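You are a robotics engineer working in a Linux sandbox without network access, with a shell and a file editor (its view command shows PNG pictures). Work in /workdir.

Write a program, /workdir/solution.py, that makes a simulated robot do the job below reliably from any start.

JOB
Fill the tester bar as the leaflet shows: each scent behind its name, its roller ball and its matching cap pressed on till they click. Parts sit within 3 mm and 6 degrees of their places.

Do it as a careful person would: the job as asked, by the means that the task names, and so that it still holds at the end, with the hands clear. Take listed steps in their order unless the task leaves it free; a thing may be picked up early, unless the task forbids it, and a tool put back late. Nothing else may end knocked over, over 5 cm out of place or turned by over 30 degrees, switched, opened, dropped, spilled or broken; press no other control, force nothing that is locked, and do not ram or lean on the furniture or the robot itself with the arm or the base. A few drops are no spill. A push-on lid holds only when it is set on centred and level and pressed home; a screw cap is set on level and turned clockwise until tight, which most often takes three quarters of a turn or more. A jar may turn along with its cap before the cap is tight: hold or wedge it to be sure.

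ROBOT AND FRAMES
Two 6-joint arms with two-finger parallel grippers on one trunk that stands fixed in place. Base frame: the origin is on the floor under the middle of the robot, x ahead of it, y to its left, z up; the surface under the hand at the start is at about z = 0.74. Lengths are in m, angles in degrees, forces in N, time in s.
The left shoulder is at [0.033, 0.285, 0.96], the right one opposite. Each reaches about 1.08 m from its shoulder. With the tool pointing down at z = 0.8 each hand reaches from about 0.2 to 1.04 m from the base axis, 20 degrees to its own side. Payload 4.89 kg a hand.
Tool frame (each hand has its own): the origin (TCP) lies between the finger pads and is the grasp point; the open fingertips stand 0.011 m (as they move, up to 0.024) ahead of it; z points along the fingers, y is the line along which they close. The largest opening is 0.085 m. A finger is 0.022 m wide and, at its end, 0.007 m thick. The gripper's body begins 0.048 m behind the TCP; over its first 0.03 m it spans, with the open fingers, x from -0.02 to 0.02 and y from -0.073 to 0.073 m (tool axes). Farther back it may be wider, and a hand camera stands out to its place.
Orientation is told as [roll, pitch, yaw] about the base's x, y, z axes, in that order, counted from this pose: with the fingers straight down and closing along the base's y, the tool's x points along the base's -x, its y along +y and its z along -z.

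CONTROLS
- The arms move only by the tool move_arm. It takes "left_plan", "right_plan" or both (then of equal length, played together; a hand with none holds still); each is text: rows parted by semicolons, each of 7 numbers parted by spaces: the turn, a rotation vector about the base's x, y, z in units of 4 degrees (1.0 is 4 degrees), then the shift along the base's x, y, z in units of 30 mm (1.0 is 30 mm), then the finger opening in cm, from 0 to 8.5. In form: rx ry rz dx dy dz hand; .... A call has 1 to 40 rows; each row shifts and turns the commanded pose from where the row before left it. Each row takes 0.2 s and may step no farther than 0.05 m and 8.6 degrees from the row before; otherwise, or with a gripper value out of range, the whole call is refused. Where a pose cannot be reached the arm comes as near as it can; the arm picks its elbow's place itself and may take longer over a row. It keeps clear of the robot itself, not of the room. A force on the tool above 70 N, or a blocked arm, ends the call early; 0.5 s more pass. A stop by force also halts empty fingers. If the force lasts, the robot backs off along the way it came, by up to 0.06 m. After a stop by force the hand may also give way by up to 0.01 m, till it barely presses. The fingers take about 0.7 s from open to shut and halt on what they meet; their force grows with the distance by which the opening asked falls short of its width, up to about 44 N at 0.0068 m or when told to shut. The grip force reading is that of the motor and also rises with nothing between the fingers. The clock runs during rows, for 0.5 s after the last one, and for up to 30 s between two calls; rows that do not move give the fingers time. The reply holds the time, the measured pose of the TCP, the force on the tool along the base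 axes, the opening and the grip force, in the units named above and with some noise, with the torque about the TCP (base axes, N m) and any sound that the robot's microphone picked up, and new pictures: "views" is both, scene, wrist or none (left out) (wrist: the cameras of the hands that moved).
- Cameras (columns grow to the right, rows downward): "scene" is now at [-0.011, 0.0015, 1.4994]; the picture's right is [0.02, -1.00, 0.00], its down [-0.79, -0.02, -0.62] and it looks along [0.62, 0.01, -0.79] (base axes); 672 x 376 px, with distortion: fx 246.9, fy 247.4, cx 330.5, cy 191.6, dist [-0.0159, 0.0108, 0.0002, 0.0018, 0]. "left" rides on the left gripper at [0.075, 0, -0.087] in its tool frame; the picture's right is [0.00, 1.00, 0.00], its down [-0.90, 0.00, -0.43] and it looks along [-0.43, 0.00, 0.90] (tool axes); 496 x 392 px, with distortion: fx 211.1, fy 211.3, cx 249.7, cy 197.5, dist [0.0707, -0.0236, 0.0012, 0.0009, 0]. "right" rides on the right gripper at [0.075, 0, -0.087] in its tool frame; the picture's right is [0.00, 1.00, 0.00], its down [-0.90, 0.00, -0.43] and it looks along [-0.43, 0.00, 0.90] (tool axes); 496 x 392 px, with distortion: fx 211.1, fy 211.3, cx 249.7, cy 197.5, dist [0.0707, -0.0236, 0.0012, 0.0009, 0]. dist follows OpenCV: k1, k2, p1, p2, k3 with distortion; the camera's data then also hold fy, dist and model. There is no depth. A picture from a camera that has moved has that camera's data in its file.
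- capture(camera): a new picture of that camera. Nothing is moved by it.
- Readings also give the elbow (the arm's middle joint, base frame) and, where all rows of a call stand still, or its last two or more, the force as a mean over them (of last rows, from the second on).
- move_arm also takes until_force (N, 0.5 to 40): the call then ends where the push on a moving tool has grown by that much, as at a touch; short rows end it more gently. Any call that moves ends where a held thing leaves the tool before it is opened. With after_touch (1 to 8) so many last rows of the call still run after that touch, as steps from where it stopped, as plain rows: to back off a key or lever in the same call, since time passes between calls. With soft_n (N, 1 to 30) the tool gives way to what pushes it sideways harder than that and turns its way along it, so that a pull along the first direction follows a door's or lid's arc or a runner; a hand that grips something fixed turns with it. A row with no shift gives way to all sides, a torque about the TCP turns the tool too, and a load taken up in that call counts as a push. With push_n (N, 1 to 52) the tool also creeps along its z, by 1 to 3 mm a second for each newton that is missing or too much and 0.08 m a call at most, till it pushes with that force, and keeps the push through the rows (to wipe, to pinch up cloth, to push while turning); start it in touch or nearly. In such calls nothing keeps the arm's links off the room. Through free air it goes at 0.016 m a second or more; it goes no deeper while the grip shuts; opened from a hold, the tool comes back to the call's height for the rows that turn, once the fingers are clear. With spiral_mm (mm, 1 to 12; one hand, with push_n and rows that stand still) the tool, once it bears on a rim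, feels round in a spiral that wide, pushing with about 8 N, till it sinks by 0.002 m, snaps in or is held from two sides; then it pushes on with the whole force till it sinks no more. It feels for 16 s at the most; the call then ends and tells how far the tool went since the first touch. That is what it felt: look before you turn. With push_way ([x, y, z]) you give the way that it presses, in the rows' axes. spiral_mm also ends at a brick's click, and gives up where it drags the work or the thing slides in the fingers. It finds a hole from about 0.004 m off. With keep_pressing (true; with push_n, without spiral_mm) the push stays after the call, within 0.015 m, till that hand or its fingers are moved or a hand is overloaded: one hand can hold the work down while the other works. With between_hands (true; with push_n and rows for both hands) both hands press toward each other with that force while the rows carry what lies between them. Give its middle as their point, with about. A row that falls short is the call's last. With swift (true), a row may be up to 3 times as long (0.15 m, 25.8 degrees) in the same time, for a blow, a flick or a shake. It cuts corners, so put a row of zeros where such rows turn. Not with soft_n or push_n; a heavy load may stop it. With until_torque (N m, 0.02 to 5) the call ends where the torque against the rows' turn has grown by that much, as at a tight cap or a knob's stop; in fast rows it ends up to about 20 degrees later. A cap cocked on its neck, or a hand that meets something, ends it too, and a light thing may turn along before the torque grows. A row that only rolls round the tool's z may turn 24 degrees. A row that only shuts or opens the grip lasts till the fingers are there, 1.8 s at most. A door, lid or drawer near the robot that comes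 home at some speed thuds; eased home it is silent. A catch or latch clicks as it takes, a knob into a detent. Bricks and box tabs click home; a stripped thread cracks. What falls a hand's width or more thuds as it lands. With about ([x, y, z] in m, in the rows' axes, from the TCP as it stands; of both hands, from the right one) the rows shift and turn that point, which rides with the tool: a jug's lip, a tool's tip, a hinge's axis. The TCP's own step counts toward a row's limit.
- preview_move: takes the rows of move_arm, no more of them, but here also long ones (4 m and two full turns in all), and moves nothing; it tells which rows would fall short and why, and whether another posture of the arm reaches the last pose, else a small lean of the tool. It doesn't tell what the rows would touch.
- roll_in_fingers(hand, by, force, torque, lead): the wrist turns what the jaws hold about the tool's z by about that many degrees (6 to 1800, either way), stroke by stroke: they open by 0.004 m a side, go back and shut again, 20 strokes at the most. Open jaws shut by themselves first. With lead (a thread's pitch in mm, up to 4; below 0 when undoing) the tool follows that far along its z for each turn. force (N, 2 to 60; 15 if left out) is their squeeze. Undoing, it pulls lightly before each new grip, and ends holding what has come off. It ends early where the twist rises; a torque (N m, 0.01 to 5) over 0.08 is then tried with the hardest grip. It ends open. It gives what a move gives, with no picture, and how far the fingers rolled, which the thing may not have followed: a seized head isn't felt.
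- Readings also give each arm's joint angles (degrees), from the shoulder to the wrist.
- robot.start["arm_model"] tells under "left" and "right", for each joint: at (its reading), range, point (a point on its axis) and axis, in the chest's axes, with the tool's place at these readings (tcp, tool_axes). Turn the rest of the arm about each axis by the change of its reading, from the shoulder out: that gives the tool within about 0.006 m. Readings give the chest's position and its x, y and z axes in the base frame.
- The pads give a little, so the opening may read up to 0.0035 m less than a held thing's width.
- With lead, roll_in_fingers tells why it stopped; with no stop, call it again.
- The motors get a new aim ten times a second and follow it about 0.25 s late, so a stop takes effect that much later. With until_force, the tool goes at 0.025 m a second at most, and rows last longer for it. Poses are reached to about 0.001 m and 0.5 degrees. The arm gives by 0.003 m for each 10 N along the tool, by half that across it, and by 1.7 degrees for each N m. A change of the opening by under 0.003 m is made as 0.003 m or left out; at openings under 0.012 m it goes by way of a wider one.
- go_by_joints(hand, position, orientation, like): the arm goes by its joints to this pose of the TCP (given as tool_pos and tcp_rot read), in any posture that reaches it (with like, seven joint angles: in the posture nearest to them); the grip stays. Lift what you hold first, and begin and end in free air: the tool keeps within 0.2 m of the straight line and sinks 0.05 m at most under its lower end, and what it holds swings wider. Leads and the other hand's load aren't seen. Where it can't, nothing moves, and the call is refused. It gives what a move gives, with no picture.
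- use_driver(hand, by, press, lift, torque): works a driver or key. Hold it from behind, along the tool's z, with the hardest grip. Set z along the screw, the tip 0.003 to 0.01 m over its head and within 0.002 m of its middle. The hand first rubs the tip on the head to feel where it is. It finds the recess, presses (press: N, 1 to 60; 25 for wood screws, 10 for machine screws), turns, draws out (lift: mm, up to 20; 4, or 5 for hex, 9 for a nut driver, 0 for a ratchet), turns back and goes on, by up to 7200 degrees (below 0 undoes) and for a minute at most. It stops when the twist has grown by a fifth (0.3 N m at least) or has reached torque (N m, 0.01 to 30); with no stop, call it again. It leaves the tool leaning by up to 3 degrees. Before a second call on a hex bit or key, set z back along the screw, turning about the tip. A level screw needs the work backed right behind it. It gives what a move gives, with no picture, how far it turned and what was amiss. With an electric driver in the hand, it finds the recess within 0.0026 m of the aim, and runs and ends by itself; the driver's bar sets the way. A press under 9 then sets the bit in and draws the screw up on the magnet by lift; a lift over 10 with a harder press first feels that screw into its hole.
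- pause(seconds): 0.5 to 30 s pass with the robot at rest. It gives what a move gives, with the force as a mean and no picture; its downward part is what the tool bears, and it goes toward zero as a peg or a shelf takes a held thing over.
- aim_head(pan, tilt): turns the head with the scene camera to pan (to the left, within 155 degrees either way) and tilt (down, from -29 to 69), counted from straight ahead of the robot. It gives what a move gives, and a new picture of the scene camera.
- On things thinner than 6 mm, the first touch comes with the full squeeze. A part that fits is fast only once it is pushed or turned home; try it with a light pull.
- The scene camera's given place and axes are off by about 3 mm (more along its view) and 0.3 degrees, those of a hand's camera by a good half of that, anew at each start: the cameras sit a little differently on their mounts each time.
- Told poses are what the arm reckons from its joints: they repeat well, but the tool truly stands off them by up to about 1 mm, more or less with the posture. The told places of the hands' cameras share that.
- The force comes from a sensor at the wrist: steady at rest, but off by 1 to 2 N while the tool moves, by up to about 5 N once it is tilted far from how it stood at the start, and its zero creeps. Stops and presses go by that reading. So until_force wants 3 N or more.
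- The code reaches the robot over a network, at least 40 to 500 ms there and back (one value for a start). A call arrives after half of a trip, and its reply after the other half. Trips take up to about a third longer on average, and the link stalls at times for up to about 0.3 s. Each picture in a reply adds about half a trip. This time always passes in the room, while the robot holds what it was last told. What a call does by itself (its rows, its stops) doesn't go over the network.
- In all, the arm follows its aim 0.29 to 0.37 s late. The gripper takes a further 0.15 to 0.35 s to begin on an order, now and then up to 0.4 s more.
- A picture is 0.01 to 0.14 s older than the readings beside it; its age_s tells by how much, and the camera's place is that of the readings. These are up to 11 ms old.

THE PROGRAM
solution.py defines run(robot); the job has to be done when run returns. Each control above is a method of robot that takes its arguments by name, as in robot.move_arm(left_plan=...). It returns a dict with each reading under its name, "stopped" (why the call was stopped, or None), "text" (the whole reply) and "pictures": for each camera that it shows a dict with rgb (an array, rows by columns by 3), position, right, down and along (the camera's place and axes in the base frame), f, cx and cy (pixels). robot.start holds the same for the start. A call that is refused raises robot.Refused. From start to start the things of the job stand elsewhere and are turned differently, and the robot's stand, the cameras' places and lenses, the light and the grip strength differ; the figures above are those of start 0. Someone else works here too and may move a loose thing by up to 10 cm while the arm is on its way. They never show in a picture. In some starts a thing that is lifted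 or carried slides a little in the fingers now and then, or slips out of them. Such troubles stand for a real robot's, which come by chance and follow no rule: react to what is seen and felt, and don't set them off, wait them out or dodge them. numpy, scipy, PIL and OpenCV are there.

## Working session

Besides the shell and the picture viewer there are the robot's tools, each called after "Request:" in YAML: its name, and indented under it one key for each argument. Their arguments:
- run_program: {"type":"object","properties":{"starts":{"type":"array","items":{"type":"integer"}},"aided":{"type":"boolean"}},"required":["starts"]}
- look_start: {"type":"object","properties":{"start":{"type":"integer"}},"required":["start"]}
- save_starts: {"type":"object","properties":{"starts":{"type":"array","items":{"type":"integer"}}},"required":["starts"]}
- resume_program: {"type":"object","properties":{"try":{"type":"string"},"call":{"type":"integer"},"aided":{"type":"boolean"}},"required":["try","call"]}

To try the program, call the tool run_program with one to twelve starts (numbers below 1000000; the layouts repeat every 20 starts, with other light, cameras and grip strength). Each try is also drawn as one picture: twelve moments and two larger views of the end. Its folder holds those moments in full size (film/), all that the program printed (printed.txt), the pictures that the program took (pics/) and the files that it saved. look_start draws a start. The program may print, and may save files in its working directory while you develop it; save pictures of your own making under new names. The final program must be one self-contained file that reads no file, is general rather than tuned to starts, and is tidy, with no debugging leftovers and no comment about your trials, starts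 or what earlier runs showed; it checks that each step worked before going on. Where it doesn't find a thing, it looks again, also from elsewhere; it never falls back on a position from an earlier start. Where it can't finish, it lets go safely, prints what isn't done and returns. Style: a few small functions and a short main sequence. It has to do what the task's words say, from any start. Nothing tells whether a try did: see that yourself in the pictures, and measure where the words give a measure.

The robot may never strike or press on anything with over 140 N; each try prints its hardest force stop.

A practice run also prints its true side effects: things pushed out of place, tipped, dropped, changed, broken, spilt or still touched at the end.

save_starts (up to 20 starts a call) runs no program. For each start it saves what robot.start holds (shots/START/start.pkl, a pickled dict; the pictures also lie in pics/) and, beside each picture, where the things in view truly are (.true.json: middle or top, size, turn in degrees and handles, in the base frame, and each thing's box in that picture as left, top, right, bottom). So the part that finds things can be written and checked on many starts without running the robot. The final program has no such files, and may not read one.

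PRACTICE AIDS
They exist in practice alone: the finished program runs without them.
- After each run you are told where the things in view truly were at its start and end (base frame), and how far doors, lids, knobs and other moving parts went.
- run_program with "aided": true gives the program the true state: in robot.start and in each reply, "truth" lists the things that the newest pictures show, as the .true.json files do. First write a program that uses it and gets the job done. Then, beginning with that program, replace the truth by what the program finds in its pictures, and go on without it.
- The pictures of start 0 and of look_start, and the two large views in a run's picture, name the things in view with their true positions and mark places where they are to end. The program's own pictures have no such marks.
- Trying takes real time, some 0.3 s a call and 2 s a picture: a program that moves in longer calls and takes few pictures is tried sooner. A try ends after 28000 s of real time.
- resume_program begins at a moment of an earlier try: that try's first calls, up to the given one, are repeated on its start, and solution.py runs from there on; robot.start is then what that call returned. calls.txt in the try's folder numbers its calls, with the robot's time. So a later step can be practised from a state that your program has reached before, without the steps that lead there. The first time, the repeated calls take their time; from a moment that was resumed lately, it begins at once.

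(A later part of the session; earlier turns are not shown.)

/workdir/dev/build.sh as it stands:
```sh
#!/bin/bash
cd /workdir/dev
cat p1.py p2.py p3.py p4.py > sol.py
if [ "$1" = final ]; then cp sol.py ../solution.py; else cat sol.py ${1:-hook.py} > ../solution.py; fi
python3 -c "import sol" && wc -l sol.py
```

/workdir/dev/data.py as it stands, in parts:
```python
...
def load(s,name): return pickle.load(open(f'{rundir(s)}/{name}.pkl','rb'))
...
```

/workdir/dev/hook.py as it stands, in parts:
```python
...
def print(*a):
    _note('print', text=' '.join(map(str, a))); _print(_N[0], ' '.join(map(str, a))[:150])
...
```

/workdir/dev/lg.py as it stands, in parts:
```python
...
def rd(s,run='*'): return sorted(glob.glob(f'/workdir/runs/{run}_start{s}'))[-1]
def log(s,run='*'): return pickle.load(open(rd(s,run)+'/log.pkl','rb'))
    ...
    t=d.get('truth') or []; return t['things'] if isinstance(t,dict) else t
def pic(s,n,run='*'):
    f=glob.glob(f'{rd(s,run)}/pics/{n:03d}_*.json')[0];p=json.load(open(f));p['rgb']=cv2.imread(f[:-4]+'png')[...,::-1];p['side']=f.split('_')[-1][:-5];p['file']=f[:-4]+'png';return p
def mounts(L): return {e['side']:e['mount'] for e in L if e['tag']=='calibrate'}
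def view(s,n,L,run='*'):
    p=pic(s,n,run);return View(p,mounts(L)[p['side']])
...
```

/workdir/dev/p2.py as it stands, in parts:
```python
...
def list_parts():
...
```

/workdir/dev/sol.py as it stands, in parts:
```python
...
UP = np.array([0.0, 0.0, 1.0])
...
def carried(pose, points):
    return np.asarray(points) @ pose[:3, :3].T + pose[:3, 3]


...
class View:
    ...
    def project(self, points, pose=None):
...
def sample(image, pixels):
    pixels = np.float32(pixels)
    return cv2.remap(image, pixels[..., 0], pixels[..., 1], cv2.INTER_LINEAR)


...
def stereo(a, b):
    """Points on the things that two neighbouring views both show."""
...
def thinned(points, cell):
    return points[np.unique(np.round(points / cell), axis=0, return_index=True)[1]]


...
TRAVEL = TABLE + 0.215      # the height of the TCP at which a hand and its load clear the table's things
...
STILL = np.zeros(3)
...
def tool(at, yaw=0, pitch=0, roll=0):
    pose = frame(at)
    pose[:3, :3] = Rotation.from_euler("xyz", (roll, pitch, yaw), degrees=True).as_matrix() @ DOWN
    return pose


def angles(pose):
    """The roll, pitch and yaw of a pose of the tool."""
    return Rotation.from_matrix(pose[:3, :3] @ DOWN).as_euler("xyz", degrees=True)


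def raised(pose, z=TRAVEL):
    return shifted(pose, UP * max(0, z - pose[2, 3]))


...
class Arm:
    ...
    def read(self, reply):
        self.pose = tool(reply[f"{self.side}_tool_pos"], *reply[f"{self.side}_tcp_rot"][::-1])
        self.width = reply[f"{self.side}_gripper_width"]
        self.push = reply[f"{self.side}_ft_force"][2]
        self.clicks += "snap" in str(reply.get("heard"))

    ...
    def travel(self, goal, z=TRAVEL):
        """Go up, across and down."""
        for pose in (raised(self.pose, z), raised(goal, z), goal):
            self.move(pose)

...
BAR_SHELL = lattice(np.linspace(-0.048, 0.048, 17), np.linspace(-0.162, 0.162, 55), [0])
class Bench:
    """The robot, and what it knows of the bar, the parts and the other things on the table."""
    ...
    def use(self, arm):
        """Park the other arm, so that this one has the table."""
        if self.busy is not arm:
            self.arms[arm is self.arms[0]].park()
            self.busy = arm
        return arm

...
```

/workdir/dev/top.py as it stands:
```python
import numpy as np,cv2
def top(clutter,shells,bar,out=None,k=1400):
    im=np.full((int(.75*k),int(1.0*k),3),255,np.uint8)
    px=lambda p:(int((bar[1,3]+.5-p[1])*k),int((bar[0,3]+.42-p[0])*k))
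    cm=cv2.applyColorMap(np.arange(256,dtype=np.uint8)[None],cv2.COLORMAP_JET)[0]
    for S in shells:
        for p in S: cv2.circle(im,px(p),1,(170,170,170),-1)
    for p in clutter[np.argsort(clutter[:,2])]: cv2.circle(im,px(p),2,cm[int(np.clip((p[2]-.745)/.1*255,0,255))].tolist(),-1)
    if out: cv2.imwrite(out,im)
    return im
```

View /tmp/a.png

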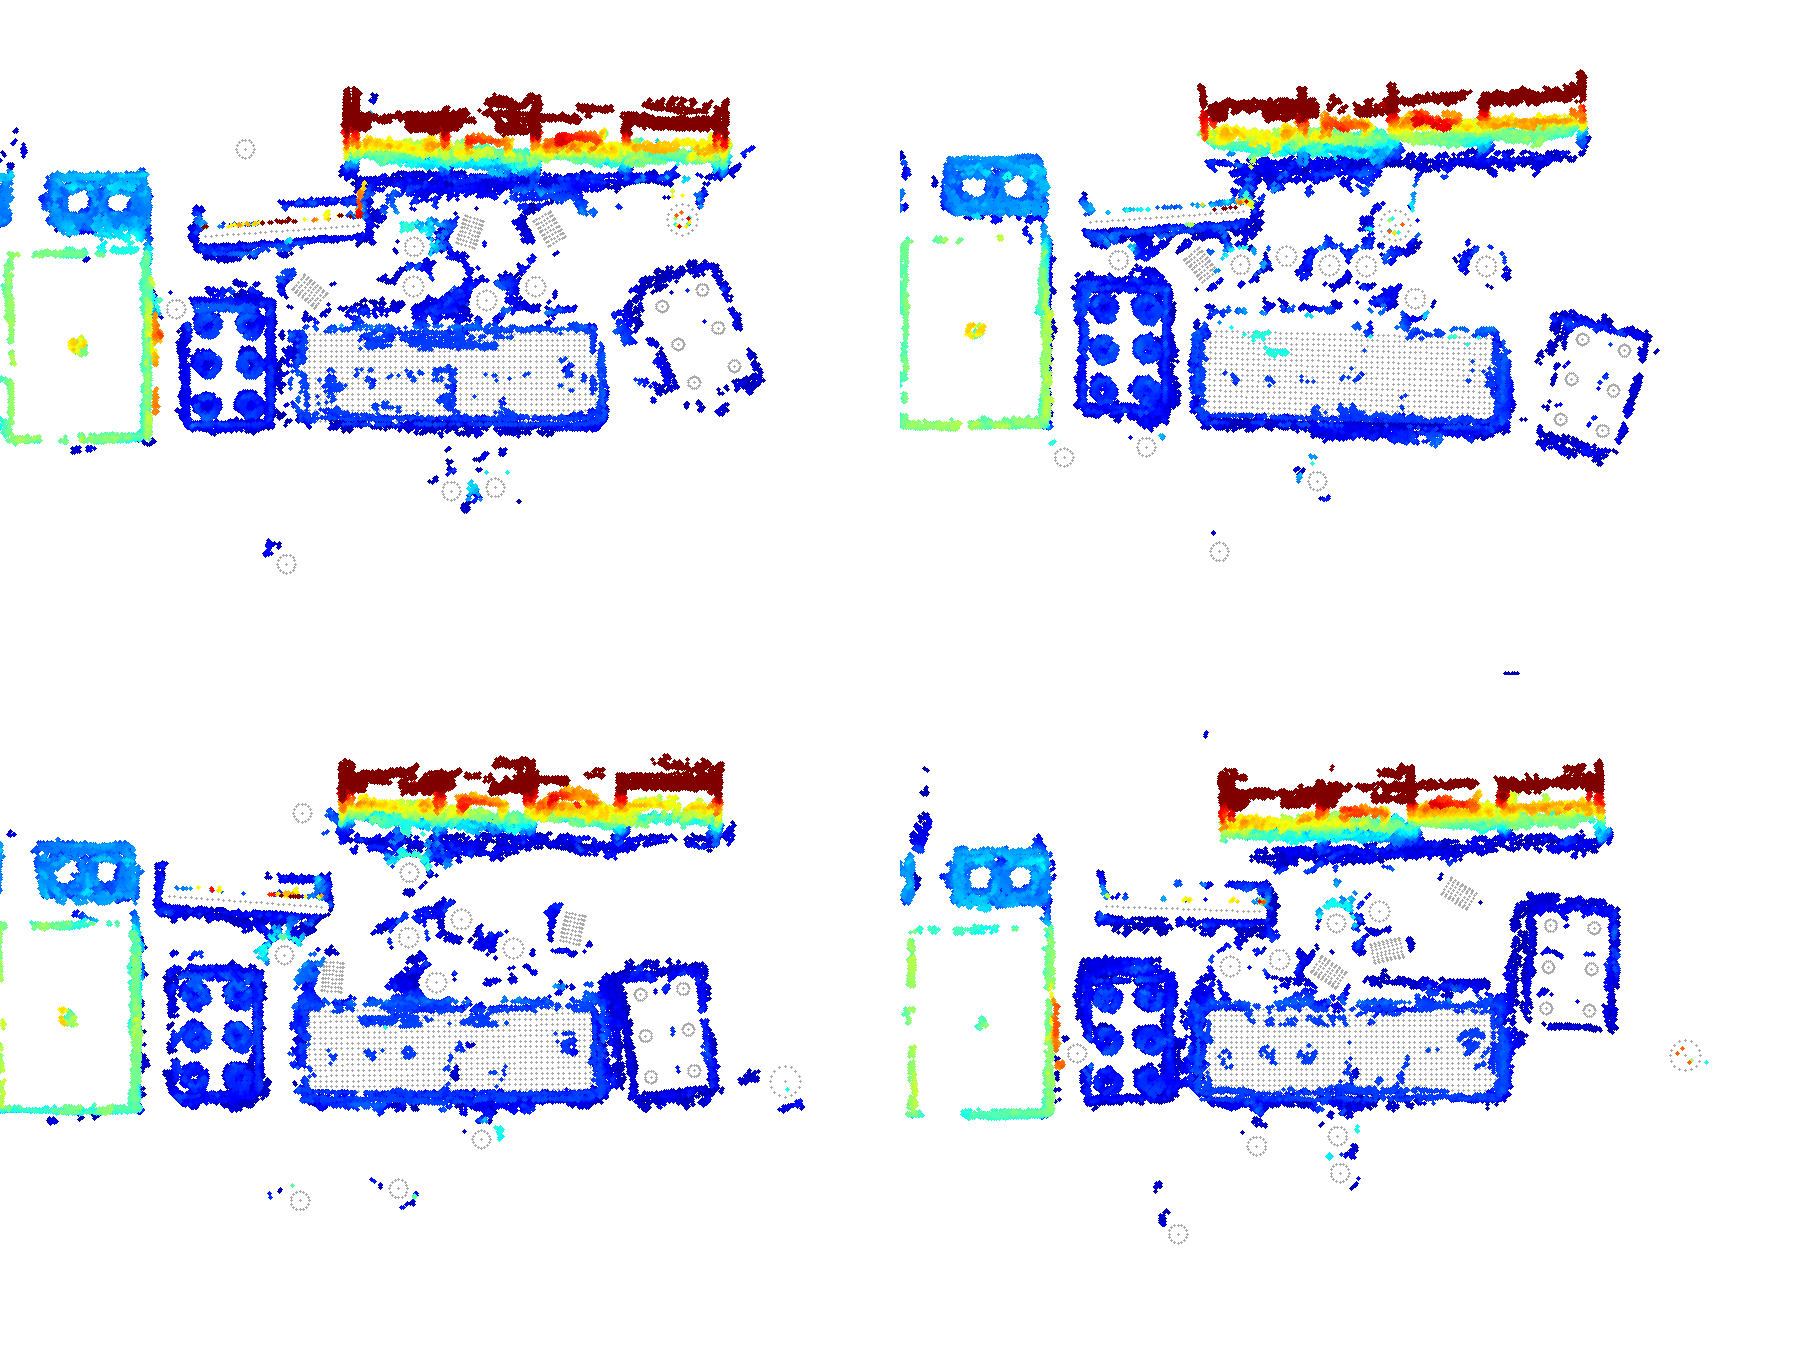

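```bash
cd /workdir; ls runs/009_start41/pics | grep png | tr '\n' ' '; echo; grep -n capture runs/009_start41/calls.txt | head -12; grep -c capture runs/009_start41/calls.txt; cd dev; python3 lg.py 41 1 14
```

```text
000_left.png 000_right.png 000_scene.png 004_left.png 006_left.png 009_left.png 011_left.png 019_right.png 021_right.png 023_right.png 026_right.png 031_right.png 034_right.png 037_right.png 039_right.png 042_right.png 045_right.png 047_right.png 050_right.png 052_right.png 054_right.png 057_right.png 059_right.png 061_right.png 064_right.png 067_right.png 070_right.png 075_left.png 077_left.png 081_left.png 083_left.png 085_left.png 088_left.png 090_left.png 093_left.png 097_left.png 101_left.png 103_left.png 106_left.png 109_left.png 112_left.png 114_left.png 118_left.png 123_left.png 126_left.png 137_left.png 154_left.png 158_left.png 169_left.png 187_left.png 191_left.png 197_left.png 212_left.png 215_left.png 225_left.png 240_left.png 243_left.png 255_left.png 267_left.png 270_left.png 279_left.png 294_right.png 297_right.png 304_right.png 325_right.png 328_right.png 341_right.png 355_right.png 359_right.png 371_right.png 393_right.png 396_right.png 408_right.png 430_right.png 433_right.png 439_right.png 448_right.png 451_right.png 462_right.png 485_right.png 488_right.png 501_right.png 522_right.png 525_right.png 536_right.png 558_right.png 561_right.png 572_right.png 574_right.png 577_right.png 579_right.png 581_right.png 584_right.png 587_right.png 589_right.png 591_right.png 593_right.png 595_right.png 598_right.png 601_right.png 603_right.png 606_right.png 609_right.png 612_left.png 615_left.png 617_left.png 619_left.png 622_left.png 624_left.png 626_left.png 629_left.png 632_left.png 634_left.png 636_left.png 638_left.png 640_left.png 643_left.png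 646_left.png 648_left.png 651_left.png 654_left.png 663_left.png 700_left.png 703_left.png 714_left.png 734_left.png 737_left.png 757_left.png 762_left.png 767_left.png 770_left.png 789_left.png 792_left.png 804_left.png 819_right.png 822_right.png 829_right.png 851_right.png 854_right.png 866_right.png 880_left.png 883_left.png 889_left.png 
3:3 5.8 s capture
5:5 8.5 s capture
7:7 11.7 s capture
9:9 16.6 s capture
14:14 28.4 s capture
16:16 30.3 s capture
18:18 33.4 s capture
20:20 38.3 s capture
24:24 43.9 s capture
26:26 45.4 s capture
29:29 48.5 s capture
31:31 50.0 s capture
140
1 mov r t2 [0.4492, -0.5, 1.0499] [0.1, -0.2, 0.1] F[0.1, -0.9, 0.0] w0.0851
2 mov l t6 [0.5504, -0.0715, 0.9905] [-0.1, -0.1, 0.0] F[-0.6, 0.1, 0.4] w0.0851
3 cap l
4 mov l t8 [0.5598, -0.073, 0.9002] [0.0, 0.1, 0.0] F[-0.9, 0.0, 0.2] w0.0851
5 cap l
6 mov l t11 [0.5302, -0.0522, 0.9] [-0.1, 0.0, 70.0] F[-0.2, 0.2, 1.2] w0.0851
7 cap l
8 mov l t16 [0.5296, -0.0916, 0.8999] [0.1, -0.1, -70.0] F[0.1, 0.4, 0.2] w0.0851
9 cap l
   * calibrate {'side': 'left', 'bar': [0.5485, -0.0717, 0.774, 0.0, 0.0, 1.0]}
10 mov l t18 [0.5304, -0.0917, 0.9554] [0.2, -0.1, -69.9] F[0.7, 0.4, -0.1] w0.0851
11 mov l t22 [0.4496, 0.4999, 1.0493] [-0.4, 0.2, -0.1] F[-0.2, -1.1, 0.3] w0.0851
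12 mov r t26 [0.5496, -0.0731, 0.9906] [-0.1, 0.2, 0.1] F[-0.2, 0.0, 1.1] w0.0851
13 mov r t28 [0.5489, -0.0706, 0.9893] [-0.1, 0.2, 0.1] F[-0.2, -0.2, 0.8] w0.0851
14 cap r
```

```bash
cd /workdir/dev; python3 - <<'E'
s=open('lg.py').read()
s=s.replace("""    f=glob.glob(f'{rd(s,run)}/pics/{n:03d}_*.json')[0];""","""    f=files(s,run)[n];""")
s=s.replace("def pic(","""import functools
@functools.cache
def files(s,run='*'):
    F=sorted((f for f in glob.glob(f'{rd(s,run)}/pics/*.json') if '/000_' not in f),key=lambda f:int(f.split('/')[-1].split('_')[0]))
    return dict(zip([e['call'] for e in log(s,run) if e['tag']=='call' and e['name']=='capture'],F))
def montage(items,cols=3,k=1.0,out='/tmp/a.png'):
    ims=[]
    for s,n in items:
        im=cv2.resize(pic(s,n)['rgb'][::-1,::-1,::-1].copy(),None,fx=k,fy=k,interpolation=cv2.INTER_AREA);cv2.putText(im,f'{s}:{n}',(5,18),0,.6,(0,255,255),2);ims.append(im)
    while len(ims)%cols: ims.append(ims[0]*0)
    cv2.imwrite(out,np.vstack([np.hstack(ims[i:i+cols]) for i in range(0,len(ims),cols)]))
def pic(""")
open('lg.py','w').write(s)
E
python3 -c "
from lg import *
montage([(41,506),(41,509),(43,839),(43,842),(43,919),(45,153)])"
```

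```text
(no output)
```

View /tmp/a.png

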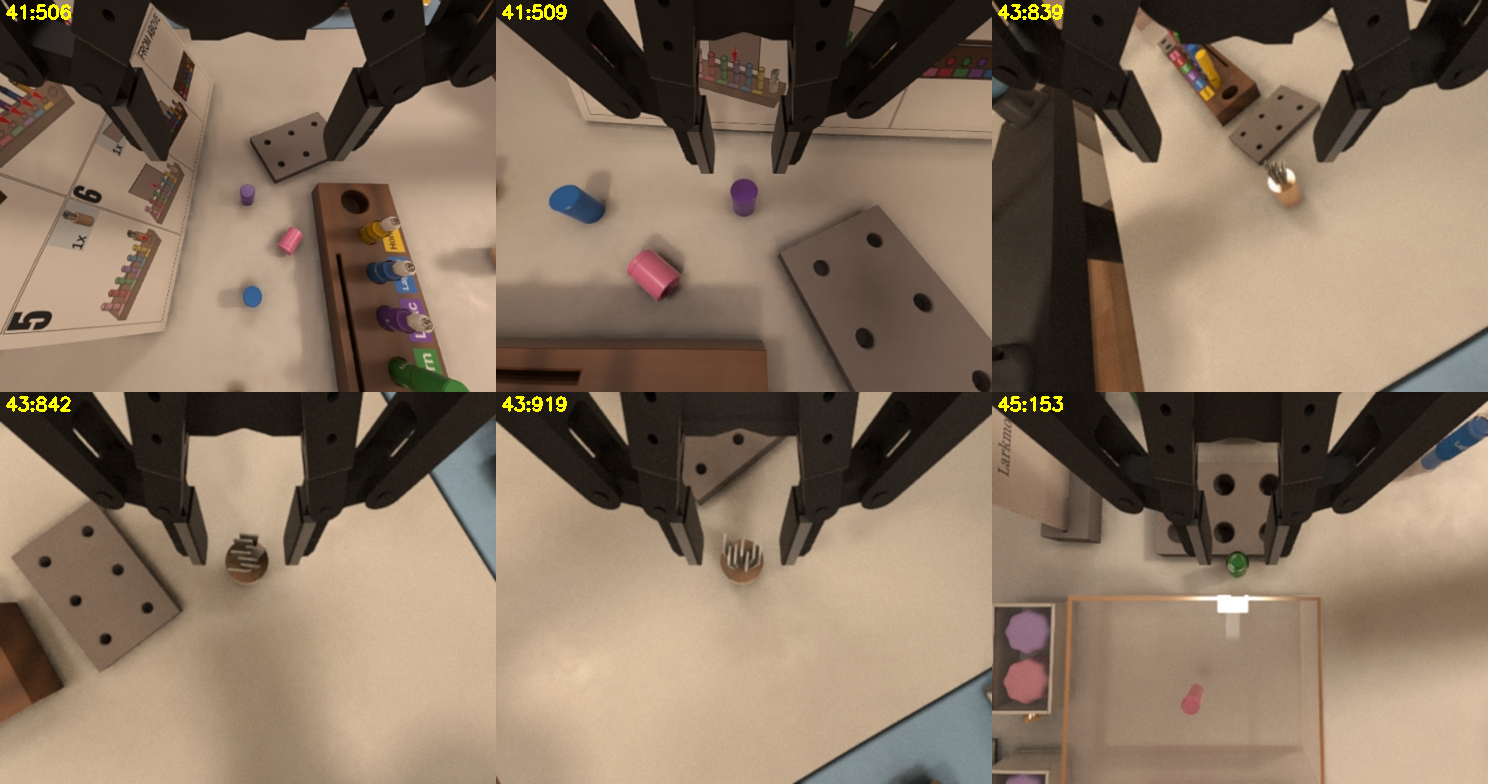

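```bash
cd /workdir/dev; python3 - <<'E'
from lg import *
for s,n in ((41,'lilac cap'),(43,'rose cap')):
    for e in log(s):
        if e['tag']=='survey' and e['parts'].get(n) is not None: print(s,e['call'],e['parts'][n][:3,3],e['parts'][n][:3,2])
E
cat > t_cl.py <<'E'
from lg import *
from top import top
def sviews(s,k=0):
    L=log(s);e=[x for x in L if x['tag']=='survey'][k];return e,[view(s,n,L) for n in files(s) if e['first']<n<=e['call']]
if __name__=='__main__':
    s=int(sys.argv[1]);e,W=sviews(s);P=list_parts();print(len(W))
    sh=[carried(e['parts'][p.name],p.kind.shell) for p in P if e['parts'][p.name] is not None]+[carried(e['bar'],BAR_SHELL)]
    clouds=[stereo(a,b) for a,b in zip(W[::2],W[1::2])];pts=np.vstack(clouds)
    D=np.array([cKDTree(c).query(pts,distance_upper_bound=.006)[0] for c in clouds if len(c)])
    ims=[]
    for r,v in ((.004,3),(.004,4),(.003,3),(.003,4)):
        C=thinned(pts[(D<r).sum(0)>=v],.003);C=C[cKDTree(np.vstack(sh)).query(C)[0]>.01];ims.append(top(C,sh,e['bar'],k=900))
    cv2.imwrite('/tmp/a.png',np.vstack([np.hstack(ims[:2]),np.hstack(ims[2:])]))
E
python3 t_cl.py 40
```

```text
41 98 [ 0.692  -0.2225  0.7407] [0. 0. 1.]
41 594 [ 0.7265 -0.2696  0.7408] [0. 0. 1.]
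43 102 [0.724  0.0166 0.74  ] [0. 0. 1.]
43 585 [0.6833 0.0686 0.7394] [0. 0. 1.]
32
```

View /tmp/a.png

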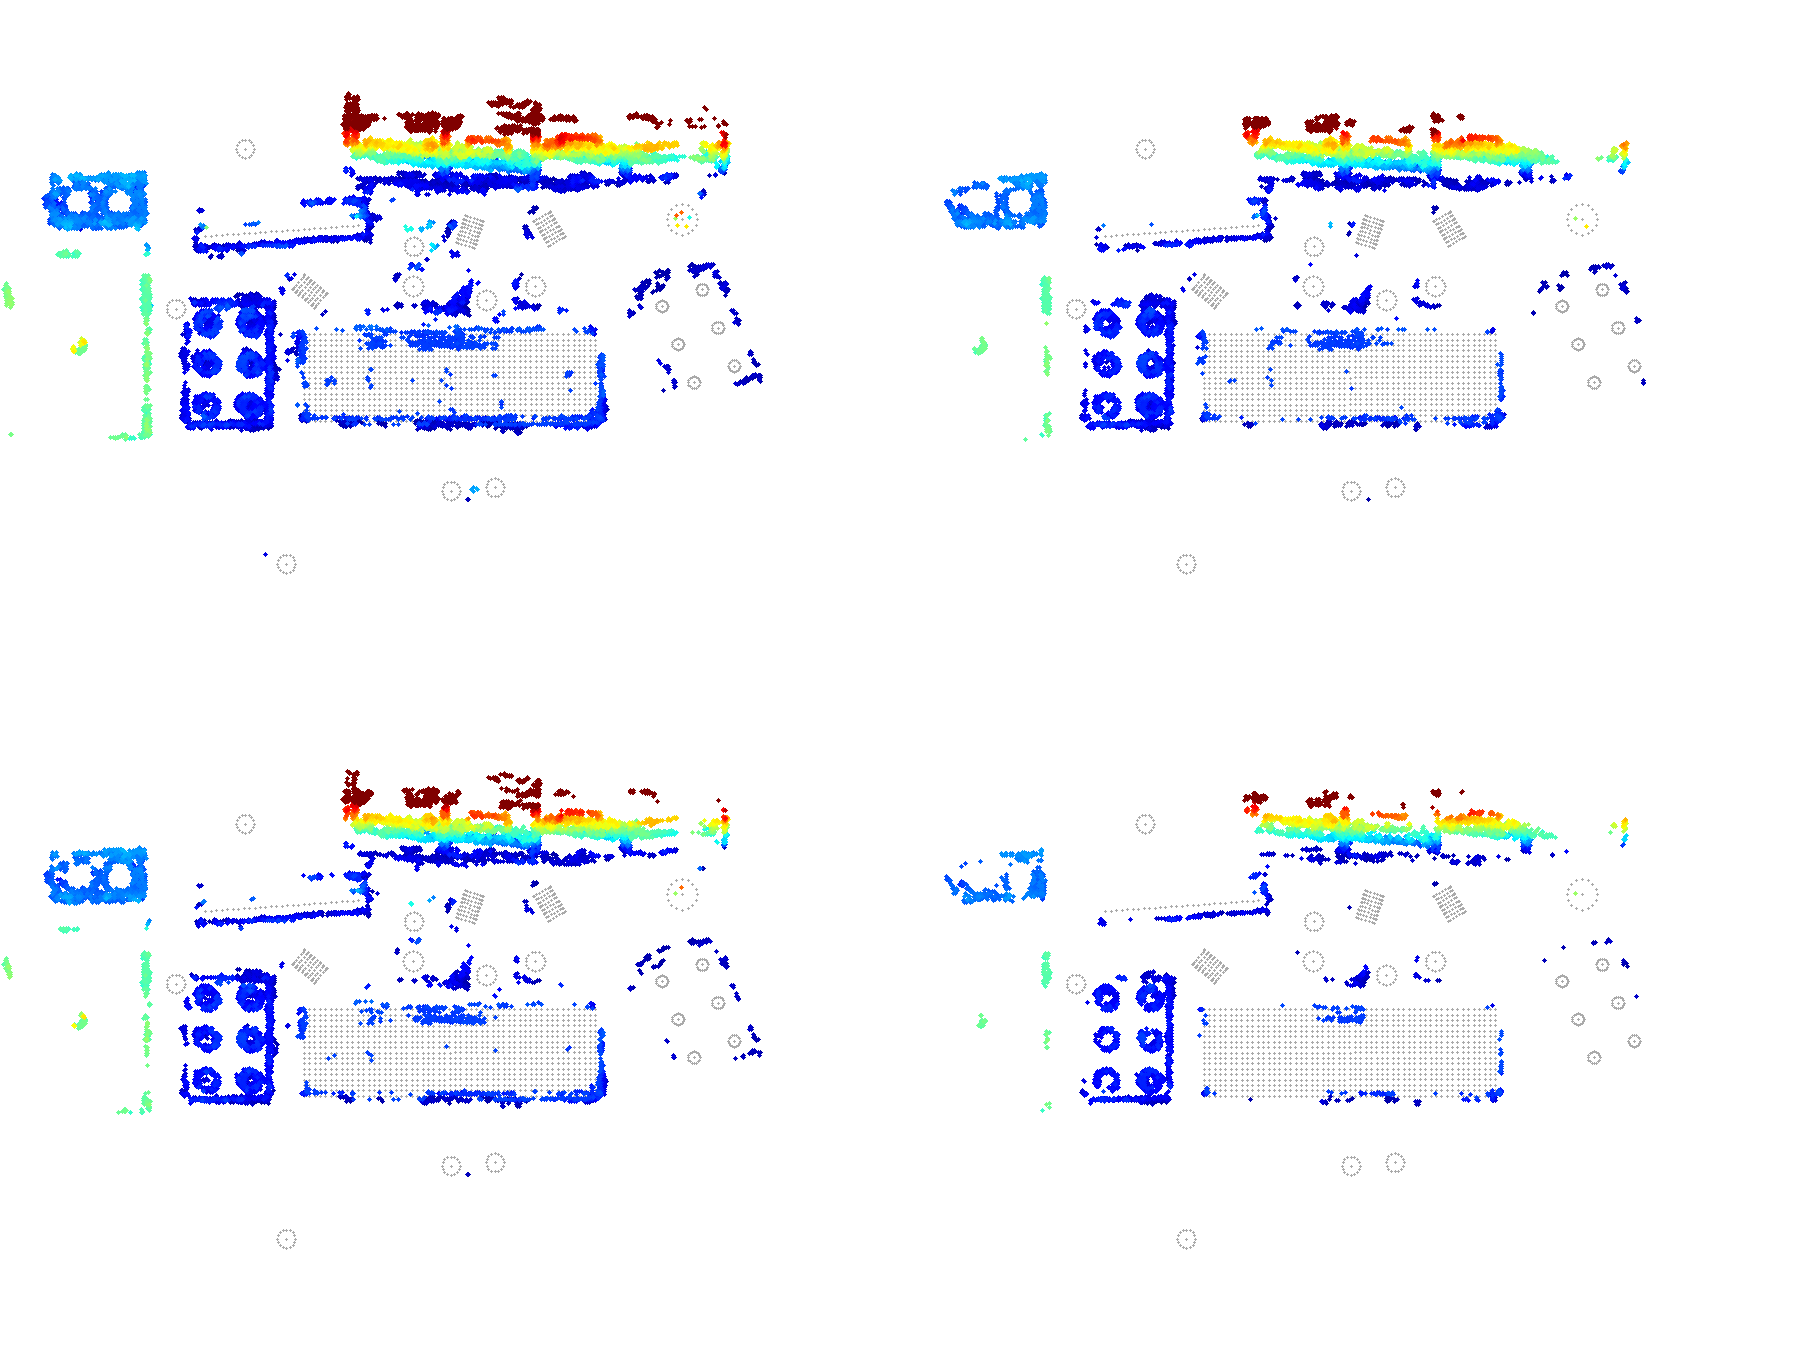

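```bash
cd /workdir/dev; cat > t_cl2.py <<'E'
from t_cl import *
def edgy(W,C,size,thr):
    hit=seen=0
    for v in W:
        b=cv2.GaussianBlur(v.rgb,(0,0),.8);g=cv2.morphologyEx(b,cv2.MORPH_GRADIENT,np.ones((size,size))).max(2)
        px=v.project(C)[:,None];px=np.array_split(px,4)
        ok=(np.concatenate([sample(v.clear,p) for p in px])[:,0]>.99)&(norm(C-v.pose[:3,3],axis=1)<.48)
        hit=hit+ok*(np.concatenate([sample(g,p) for p in px])[:,0]>thr);seen=seen+ok
    return hit/np.maximum(seen,1)
if __name__=='__main__':
    s=int(sys.argv[1]);e,W=sviews(s);P=list_parts()
    sh=[carried(e['parts'][p.name],p.kind.shell) for p in P if e['parts'][p.name] is not None]+[carried(e['bar'],BAR_SHELL)]
    C=np.float64(e['clutter']);ims=[]
    for size,thr,f in ((3,.08,.75),(3,.08,.9),(5,.12,.85),(3,.05,.9)):
        ims.append(top(C[edgy(W,C,size,thr)>=f],sh,e['bar'],k=900))
    cv2.imwrite('/tmp/a.png',np.vstack([np.hstack(ims[:2]),np.hstack(ims[2:])]))
E
python3 t_cl2.py 40
```

```text
(no output)
```

View /tmp/a.png

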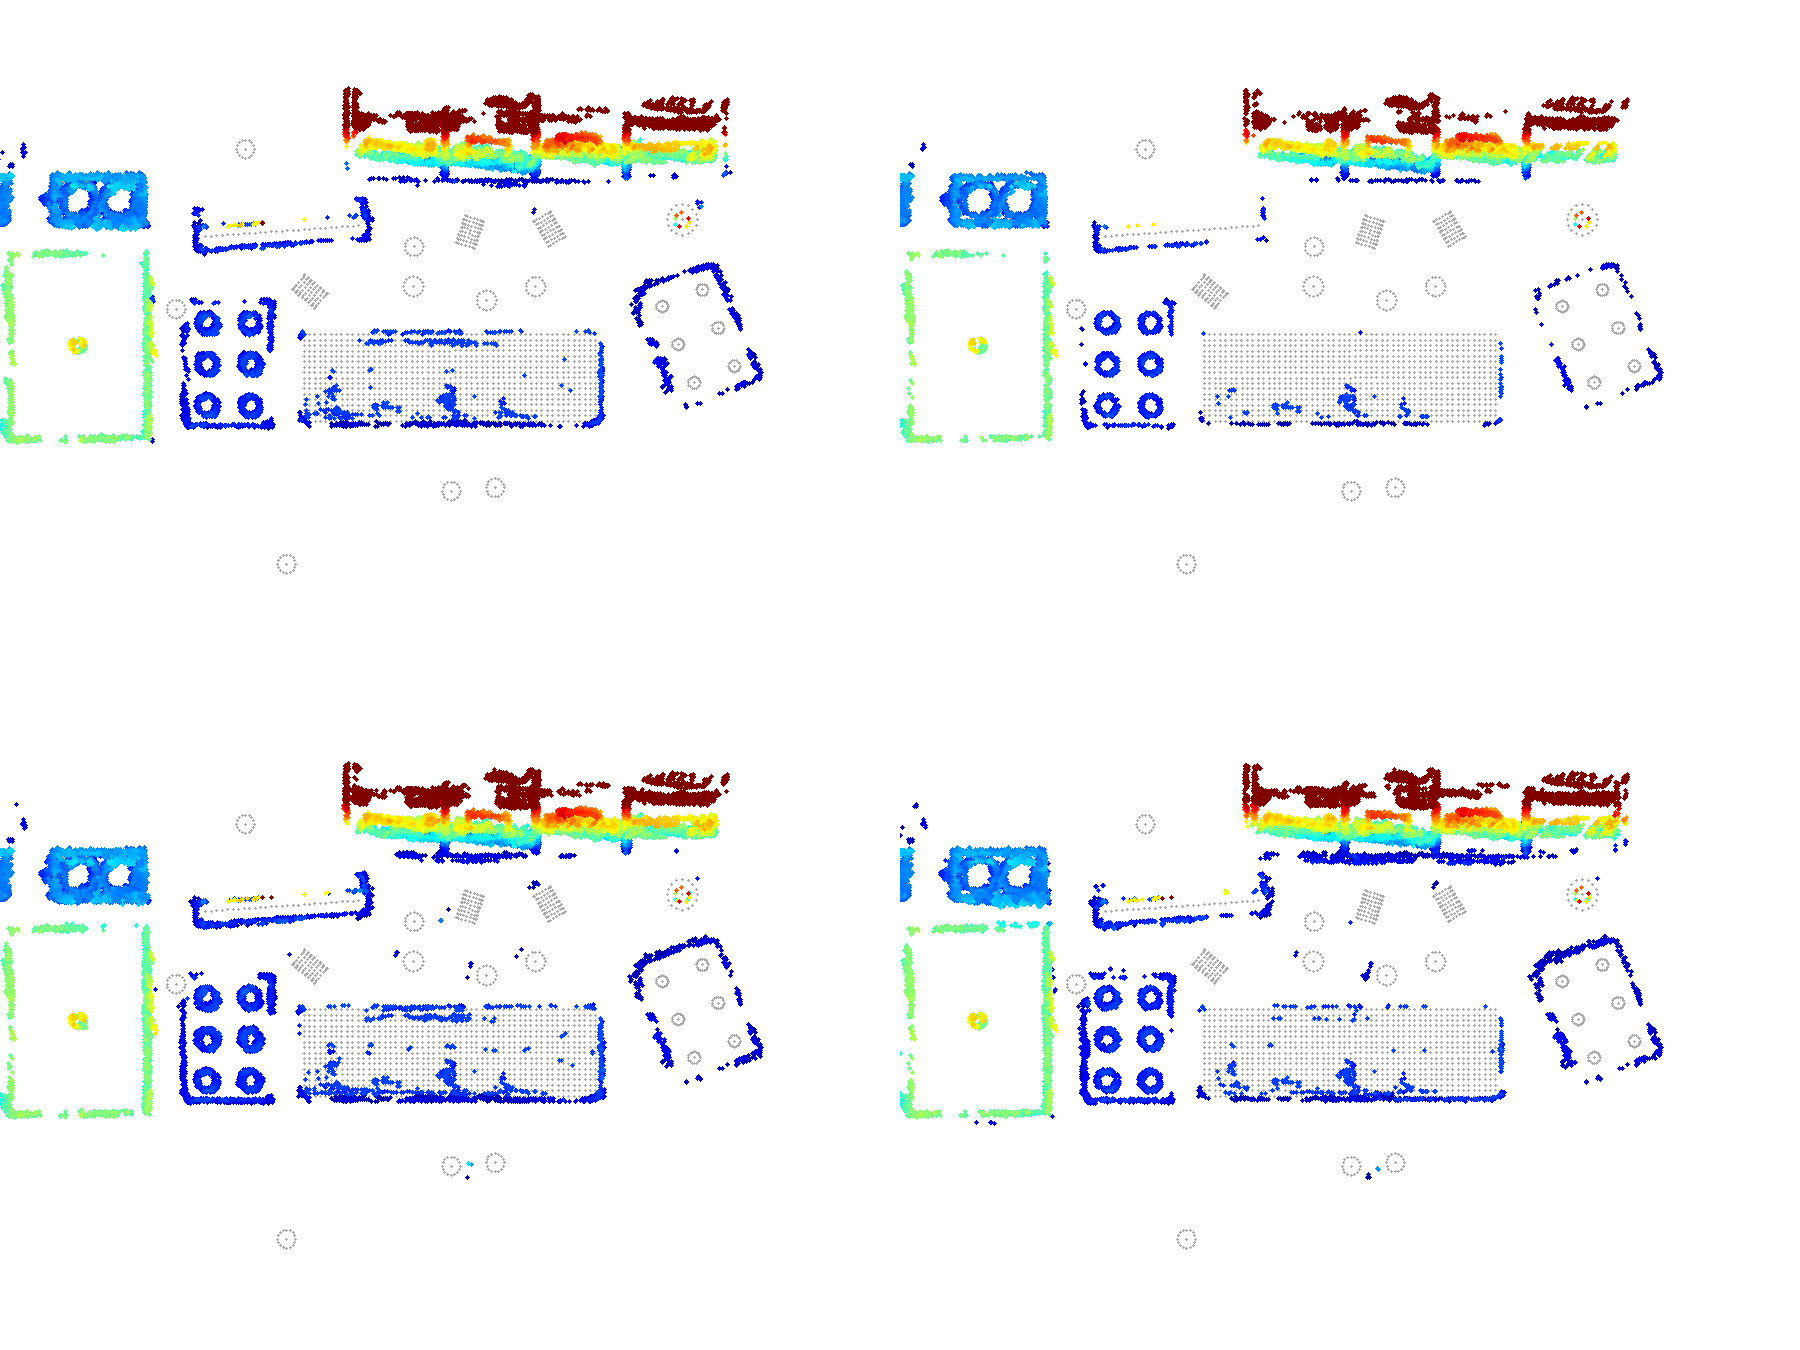

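```bash
cd /workdir/dev; cat > e7.py <<'E'

import pickle
def run(robot):
    b=Bench(robot);rng=np.random.default_rng(int(robot.start['left_tool_pos'][0]*1e4));out=[]
    for arm in b.arms:
        b.use(arm);arm.travel(tool((0.5,0.1*arm.sign,1.0)))
        for i in range(250):
            x,y=rng.uniform(.25,.5),rng.uniform(-.5,.5);yaw=rng.uniform(-170,120)*arm.sign;pitch=rng.choice([0,0,-15,15,-30,30,-40,50]);z=rng.choice([.78,.955])
            goal=tool((x,y,z),yaw,pitch);n=20
            way=Rotation.from_euler("xyz",np.linspace(angles(arm.pose),angles(goal),n+1),degrees=True);sh=(raised(goal)[:3,3]-arm.pose[:3,3])/n
            rows=[(t,sh) for t in (way[1:]*way[:-1].inv()).as_rotvec(degrees=True)]+[(STILL,UP*(z-TRAVEL)/4)]*4
            p=";".join(" ".join(f"{v:.4f}" for v in (*t/4,*s/.03,3.4)) for t,s in rows)
            d=robot.preview_move(**{arm.side+'_plan':p});out.append((arm.side,x,y,z,yaw,pitch,d['text'],{k:v for k,v in d.items() if k not in('text','pictures')}))
    pickle.dump(out,open('prev.pkl','wb'))
E
./build.sh e7.py
```

```text
884 sol.py
```

Request:
run_program:
  starts: [0,4]
  aided: true

```text
start 0: the program ran to its end; ended at 189 s after 505 calls; force stops 0; side effects: none; picture: runs/010_start0/film.png
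truly, at the start (base frame, m): tester bar middle [0.55, -0.015, 0.757], turned -90.0 degrees; peony tester bottle middle [0.428, -0.066, 0.773], turned 170.0 degrees; rose tester bottle middle [0.695, 0.025, 0.773], turned -100.0 degrees; fern tester bottle middle [0.626, 0.289, 0.773], turned 59.0 degrees; lilac tester bottle middle [0.343, 0.166, 0.773], turned 29.0 degrees; lagoon tester bottle middle [0.804, 0.212, 0.773], turned 34.0 degrees; honey tester bottle middle [0.424, -0.017, 0.773], turned -121.0 degrees; blotter cup middle [0.725, -0.273, 0.784], turned -141.0 degrees; header card middle [0.717, 0.172, 0.809], turned -86.0 degrees; roller ball middle [0.629, -0.251, 0.757], turned -67.0 degrees; tester cap middle [0.712, -0.037, 0.751], turned -18.0 degrees; roller ball middle [0.648, -0.295, 0.757], turned -67.0 degrees; tester cap middle [0.651, 0.025, 0.756], turned -87.0 degrees; roller ball middle [0.587, -0.268, 0.757], turned -67.0 degrees; tester cap middle [0.646, 0.14, 0.751], turned -129.0 degrees; roller ball middle [0.606, -0.313, 0.757], turned -67.0 degrees
truly, at the end (base frame, m): tester bar middle [0.55, -0.015, 0.757], turned -90.0 degrees; peony tester bottle middle [0.428, -0.066, 0.773], turned 170.0 degrees; rose tester bottle middle [0.695, 0.025, 0.773], turned -100.0 degrees; fern tester bottle middle [0.626, 0.289, 0.773], turned 59.0 degrees; lilac tester bottle middle [0.343, 0.166, 0.773], turned 29.0 degrees; honey tester bottle middle [0.424, -0.017, 0.773], turned -121.0 degrees; blotter cup middle [0.725, -0.273, 0.784], turned -141.0 degrees; header card middle [0.717, 0.172, 0.809], turned -86.0 degrees; roller ball middle [0.629, -0.251, 0.757], turned -67.0 degrees; tester cap middle [0.712, -0.037, 0.751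], turned -18.0 degrees; roller ball middle [0.648, -0.295, 0.757], turned -67.0 degrees; tester cap middle [0.651, 0.025, 0.756], turned -87.0 degrees; roller ball middle [0.587, -0.268, 0.757], turned -67.0 degrees; tester cap middle [0.646, 0.14, 0.751], turned -129.0 degrees; roller ball middle [0.606, -0.313, 0.757], turned -67.0 degrees; tester cap middle [0.715, -0.125, 0.751], turned 29.0 degrees

start 4: the program ran to its end; ended at 87 s after 505 calls; force stops 0; side effects: none; picture: runs/010_start4/film.png
truly, at the start (base frame, m): tester bar middle [0.592, -0.017, 0.757], turned -88.0 degrees; peony tester bottle middle [0.459, 0.049, 0.773], turned -53.0 degrees; rose tester bottle middle [0.451, 0.161, 0.773], turned 121.0 degrees; fern tester bottle middle [0.451, 0.211, 0.773], turned 43.0 degrees; lilac tester bottle middle [0.497, -0.071, 0.773], turned -156.0 degrees; lagoon tester bottle middle [0.759, 0.03, 0.773], turned -1.0 degrees; honey tester bottle middle [0.413, 0.106, 0.773], turned 40.0 degrees; blotter cup middle [0.773, -0.092, 0.784], turned 133.0 degrees; header card middle [0.795, 0.168, 0.809], turned -108.0 degrees; roller ball middle [0.74, -0.237, 0.757], turned -69.0 degrees; tester cap middle [0.689, -0.115, 0.756], turned -112.0 degrees; roller ball middle [0.757, -0.282, 0.757], turned -69.0 degrees; tester cap middle [0.698, -0.001, 0.756], turned -92.0 degrees; roller ball middle [0.697, -0.253, 0.757], turned -69.0 degrees; tester cap middle [0.685, 0.125, 0.751], turned 178.0 degrees; roller ball middle [0.714, -0.298, 0.757], turned -69.0 degrees
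truly, at the end (base frame, m): tester bar middle [0.592, -0.017, 0.757], turned -88.0 degrees; peony tester bottle middle [0.459, 0.049, 0.773], turned -53.0 degrees; rose tester bottle middle [0.451, 0.161, 0.773], turned 121.0 degrees; fern tester bottle middle [0.451, 0.211, 0.773], turned 43.0 degrees; lilac tester bottle middle [0.497, -0.071, 0.773], turned -156.0 degrees; lagoon tester bottle middle [0.759, 0.03, 0.773], turned -1.0 degrees; honey tester bottle middle [0.413, 0.106, 0.773], turned 40.0 degrees; blotter cup middle [0.773, -0.092, 0.784], turned 133.0 degrees; header card middle [0.795, 0.168, 0.809], turned -108.0 degrees; roller ball middle [0.74, -0.237, 0.757], turned -69.0 degrees; tester cap middle [0.689, -0.115, 0.756], turned -112.0 degrees; roller ball middle [0.757, -0.282, 0.757], turned -69.0 degrees; tester cap middle [0.698, -0.001, 0.756], turned -92.0 degrees; roller ball middle [0.697, -0.253, 0.757], turned -69.0 degrees; tester cap middle [0.685, 0.125, 0.751], turned 178.0 degrees; roller ball middle [0.714, -0.298, 0.757], turned -69.0 degrees
```

```bash
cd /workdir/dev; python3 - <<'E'
import pickle,re,collections
from sol import *
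R=pickle.load(open('../runs/010_start0/prev.pkl','rb'))+pickle.load(open('../runs/010_start4/prev.pkl','rb'))
c=collections.Counter(re.sub(r'-?[0-9.]+','N',r[6])[:330] for r in R)
for k,v in c.most_common(8): print(v,k)
print(R[0][7])
E
```

```text
826 every row is in reach
8 right hand would fall short: row N, N (row N: joint N at its end (N is at the shoulder); short by N m and N degrees; no clear posture reaches the last pose from here; it does with the tool turned by [N, N, N] degrees about the base axes)
6 left hand would fall short: row N, N, N (row N: joint N at its end (N is at the shoulder); short by N m and N degrees; no clear posture reaches the last pose from here; it does with the tool turned by [N, N, N] degrees about the base axes)
6 left hand would fall short: row N, N (row N: joint N at its end (N is at the shoulder); short by N m and N degrees; no clear posture reaches the last pose from here; it does with the tool turned by [N, N, N] degrees about the base axes)
6 left hand would fall short: row N, N (row N: the arm would meet the other arm; short by N m and N degrees; no clear posture reaches the last pose from here; it does with the tool turned by [N, N, N] degrees about the base axes)
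6 right hand would fall short: row N, N, N (row N: the arm would meet the robot's body; short by N m and N degrees; another posture of the arm reaches the last pose)
6 right hand would fall short: row N, N, N, N, N, N (row N: joint N at its end (N is at the shoulder); short by N m and N degrees; no clear posture reaches the last pose from here)
6 right hand would fall short: row N, N, N, N, N (row N: joint N at its end (N is at the shoulder); short by N m and N degrees; no clear posture reaches the last pose from here)
{'stopped': None, 'every row is in reach': '', 'truth': [{'name': 'tester bar', 'centre': [0.55, -0.015, 0.757], 'size': [0.324, 0.096, 0.034], 'yaw': -90.0, 'tilt': 0, 'foot_top_z': [0.74, 0.774]}, {'name': 'peony tester bottle', 'centre': [0.428, -0.066, 0.773], 'size': [0.02, 0.02, 0.066], 'yaw': 170.0, 'tilt': 0, 'foot_top_z': [0.74, 0.806]}, {'name': 'rose tester bottle', 'centre': [0.695, 0.025, 0.773], 'size': [0.02, 0.02, 0.066], 'yaw': -100.0, 'tilt': 0, 'foot_top_z': [0.74, 0.806]}, {'name': 'fern tester bottle', 'centre': [0.626, 0.289, 0.773], 'size': [0.02, 0.02, 0.066], 'yaw': 59.0, 'tilt': 0, 'foot_top_z': [0.74, 0.806]}, {'name': 'lilac tester bottle', 'centre': [0.343, 0.166, 0.773], 'size': [0.02, 0.02, 0.066], 'yaw': 29.0, 'tilt': 0, 'foot_top_z': [0.74, 0.806]}, {'name': 'lagoon tester bottle', 'centre': [0.804, 0.212, 0.773], 'size': [0.02, 0.02, 0.066], 'yaw': 34.0, 'tilt': 0, 'foot_top_z': [0.74, 0.806]}, {'name': 'honey tester bottle', 'centre': [0.424, -0.017, 0.773], 'size': [0.02, 0.02, 0.066], 'yaw': -121.0, 'tilt': 0, 'foot_top_z': [0.74, 0.806]}, {'name': 'blotter cup', 'centre': [0.725, -0.273, 0.784], 'size': [0.034, 0.034, 0.089], 'yaw': -141.0, 'tilt': 0, 'foot_top_z': [0.74, 0.829]}, {'name': 'header card', 'centre': [0.717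, 0.172, 0.809], 'size': [0.17, 0.003, 0.13], 'yaw': -86.0, 'tilt': 2, 'foot_top_z': [0.744, 0.874]}, {'name': 'roller ball', 'centre': [0.629, -0.251, 0.757], 'size': [0.013, 0.013, 0.023], 'yaw': -67.0, 'tilt': 0, 'foot_top_z': [0.746, 0.769]}, {'name': 'tester cap', 'centre': [0.712, -0.037, 0.751], 'size': [0.022, 0.022, 0.032], 'yaw': -18.0, 'tilt': 90, 'foot_top_z': [0.74, 0.762]}, {'name': 'roller ball', 'centre': [0.648, -0.295, 0.757], 'size': [0.013, 0.013, 0.023], 'yaw': -67.0, 'tilt': 0, 'foot_top_z': [0.746, 0.769]}, {'name': 'tester cap', 'centre': [0.651, 0.025, 0.756], 'size': [0.022, 0.022, 0.032], 'yaw': -87.0, 'tilt': 0, 'foot_top_z': [0.74, 0.772]}, {'name': 'roller ball', 'centre': [0.587, -0.268, 0.757], 'size': [0.013, 0.013, 0.023], 'yaw': -67.0, 'tilt': 0, 'foot_top_z': [0.746, 0.769]}, {'name': 'tester cap', 'centre': [0.646, 0.14, 0.751], 'size': [0.022, 0.022, 0.032], 'yaw': -129.0, 'tilt': 90, 'foot_top_z': [0.74, 0.762]}, {'name': 'roller ball', 'centre': [0.606, -0.313, 0.757], 'size': [0.013, 0.013, 0.023], 'yaw': -67.0, 'tilt': 0, 'foot_top_z': [0.746, 0.769]}]}
```

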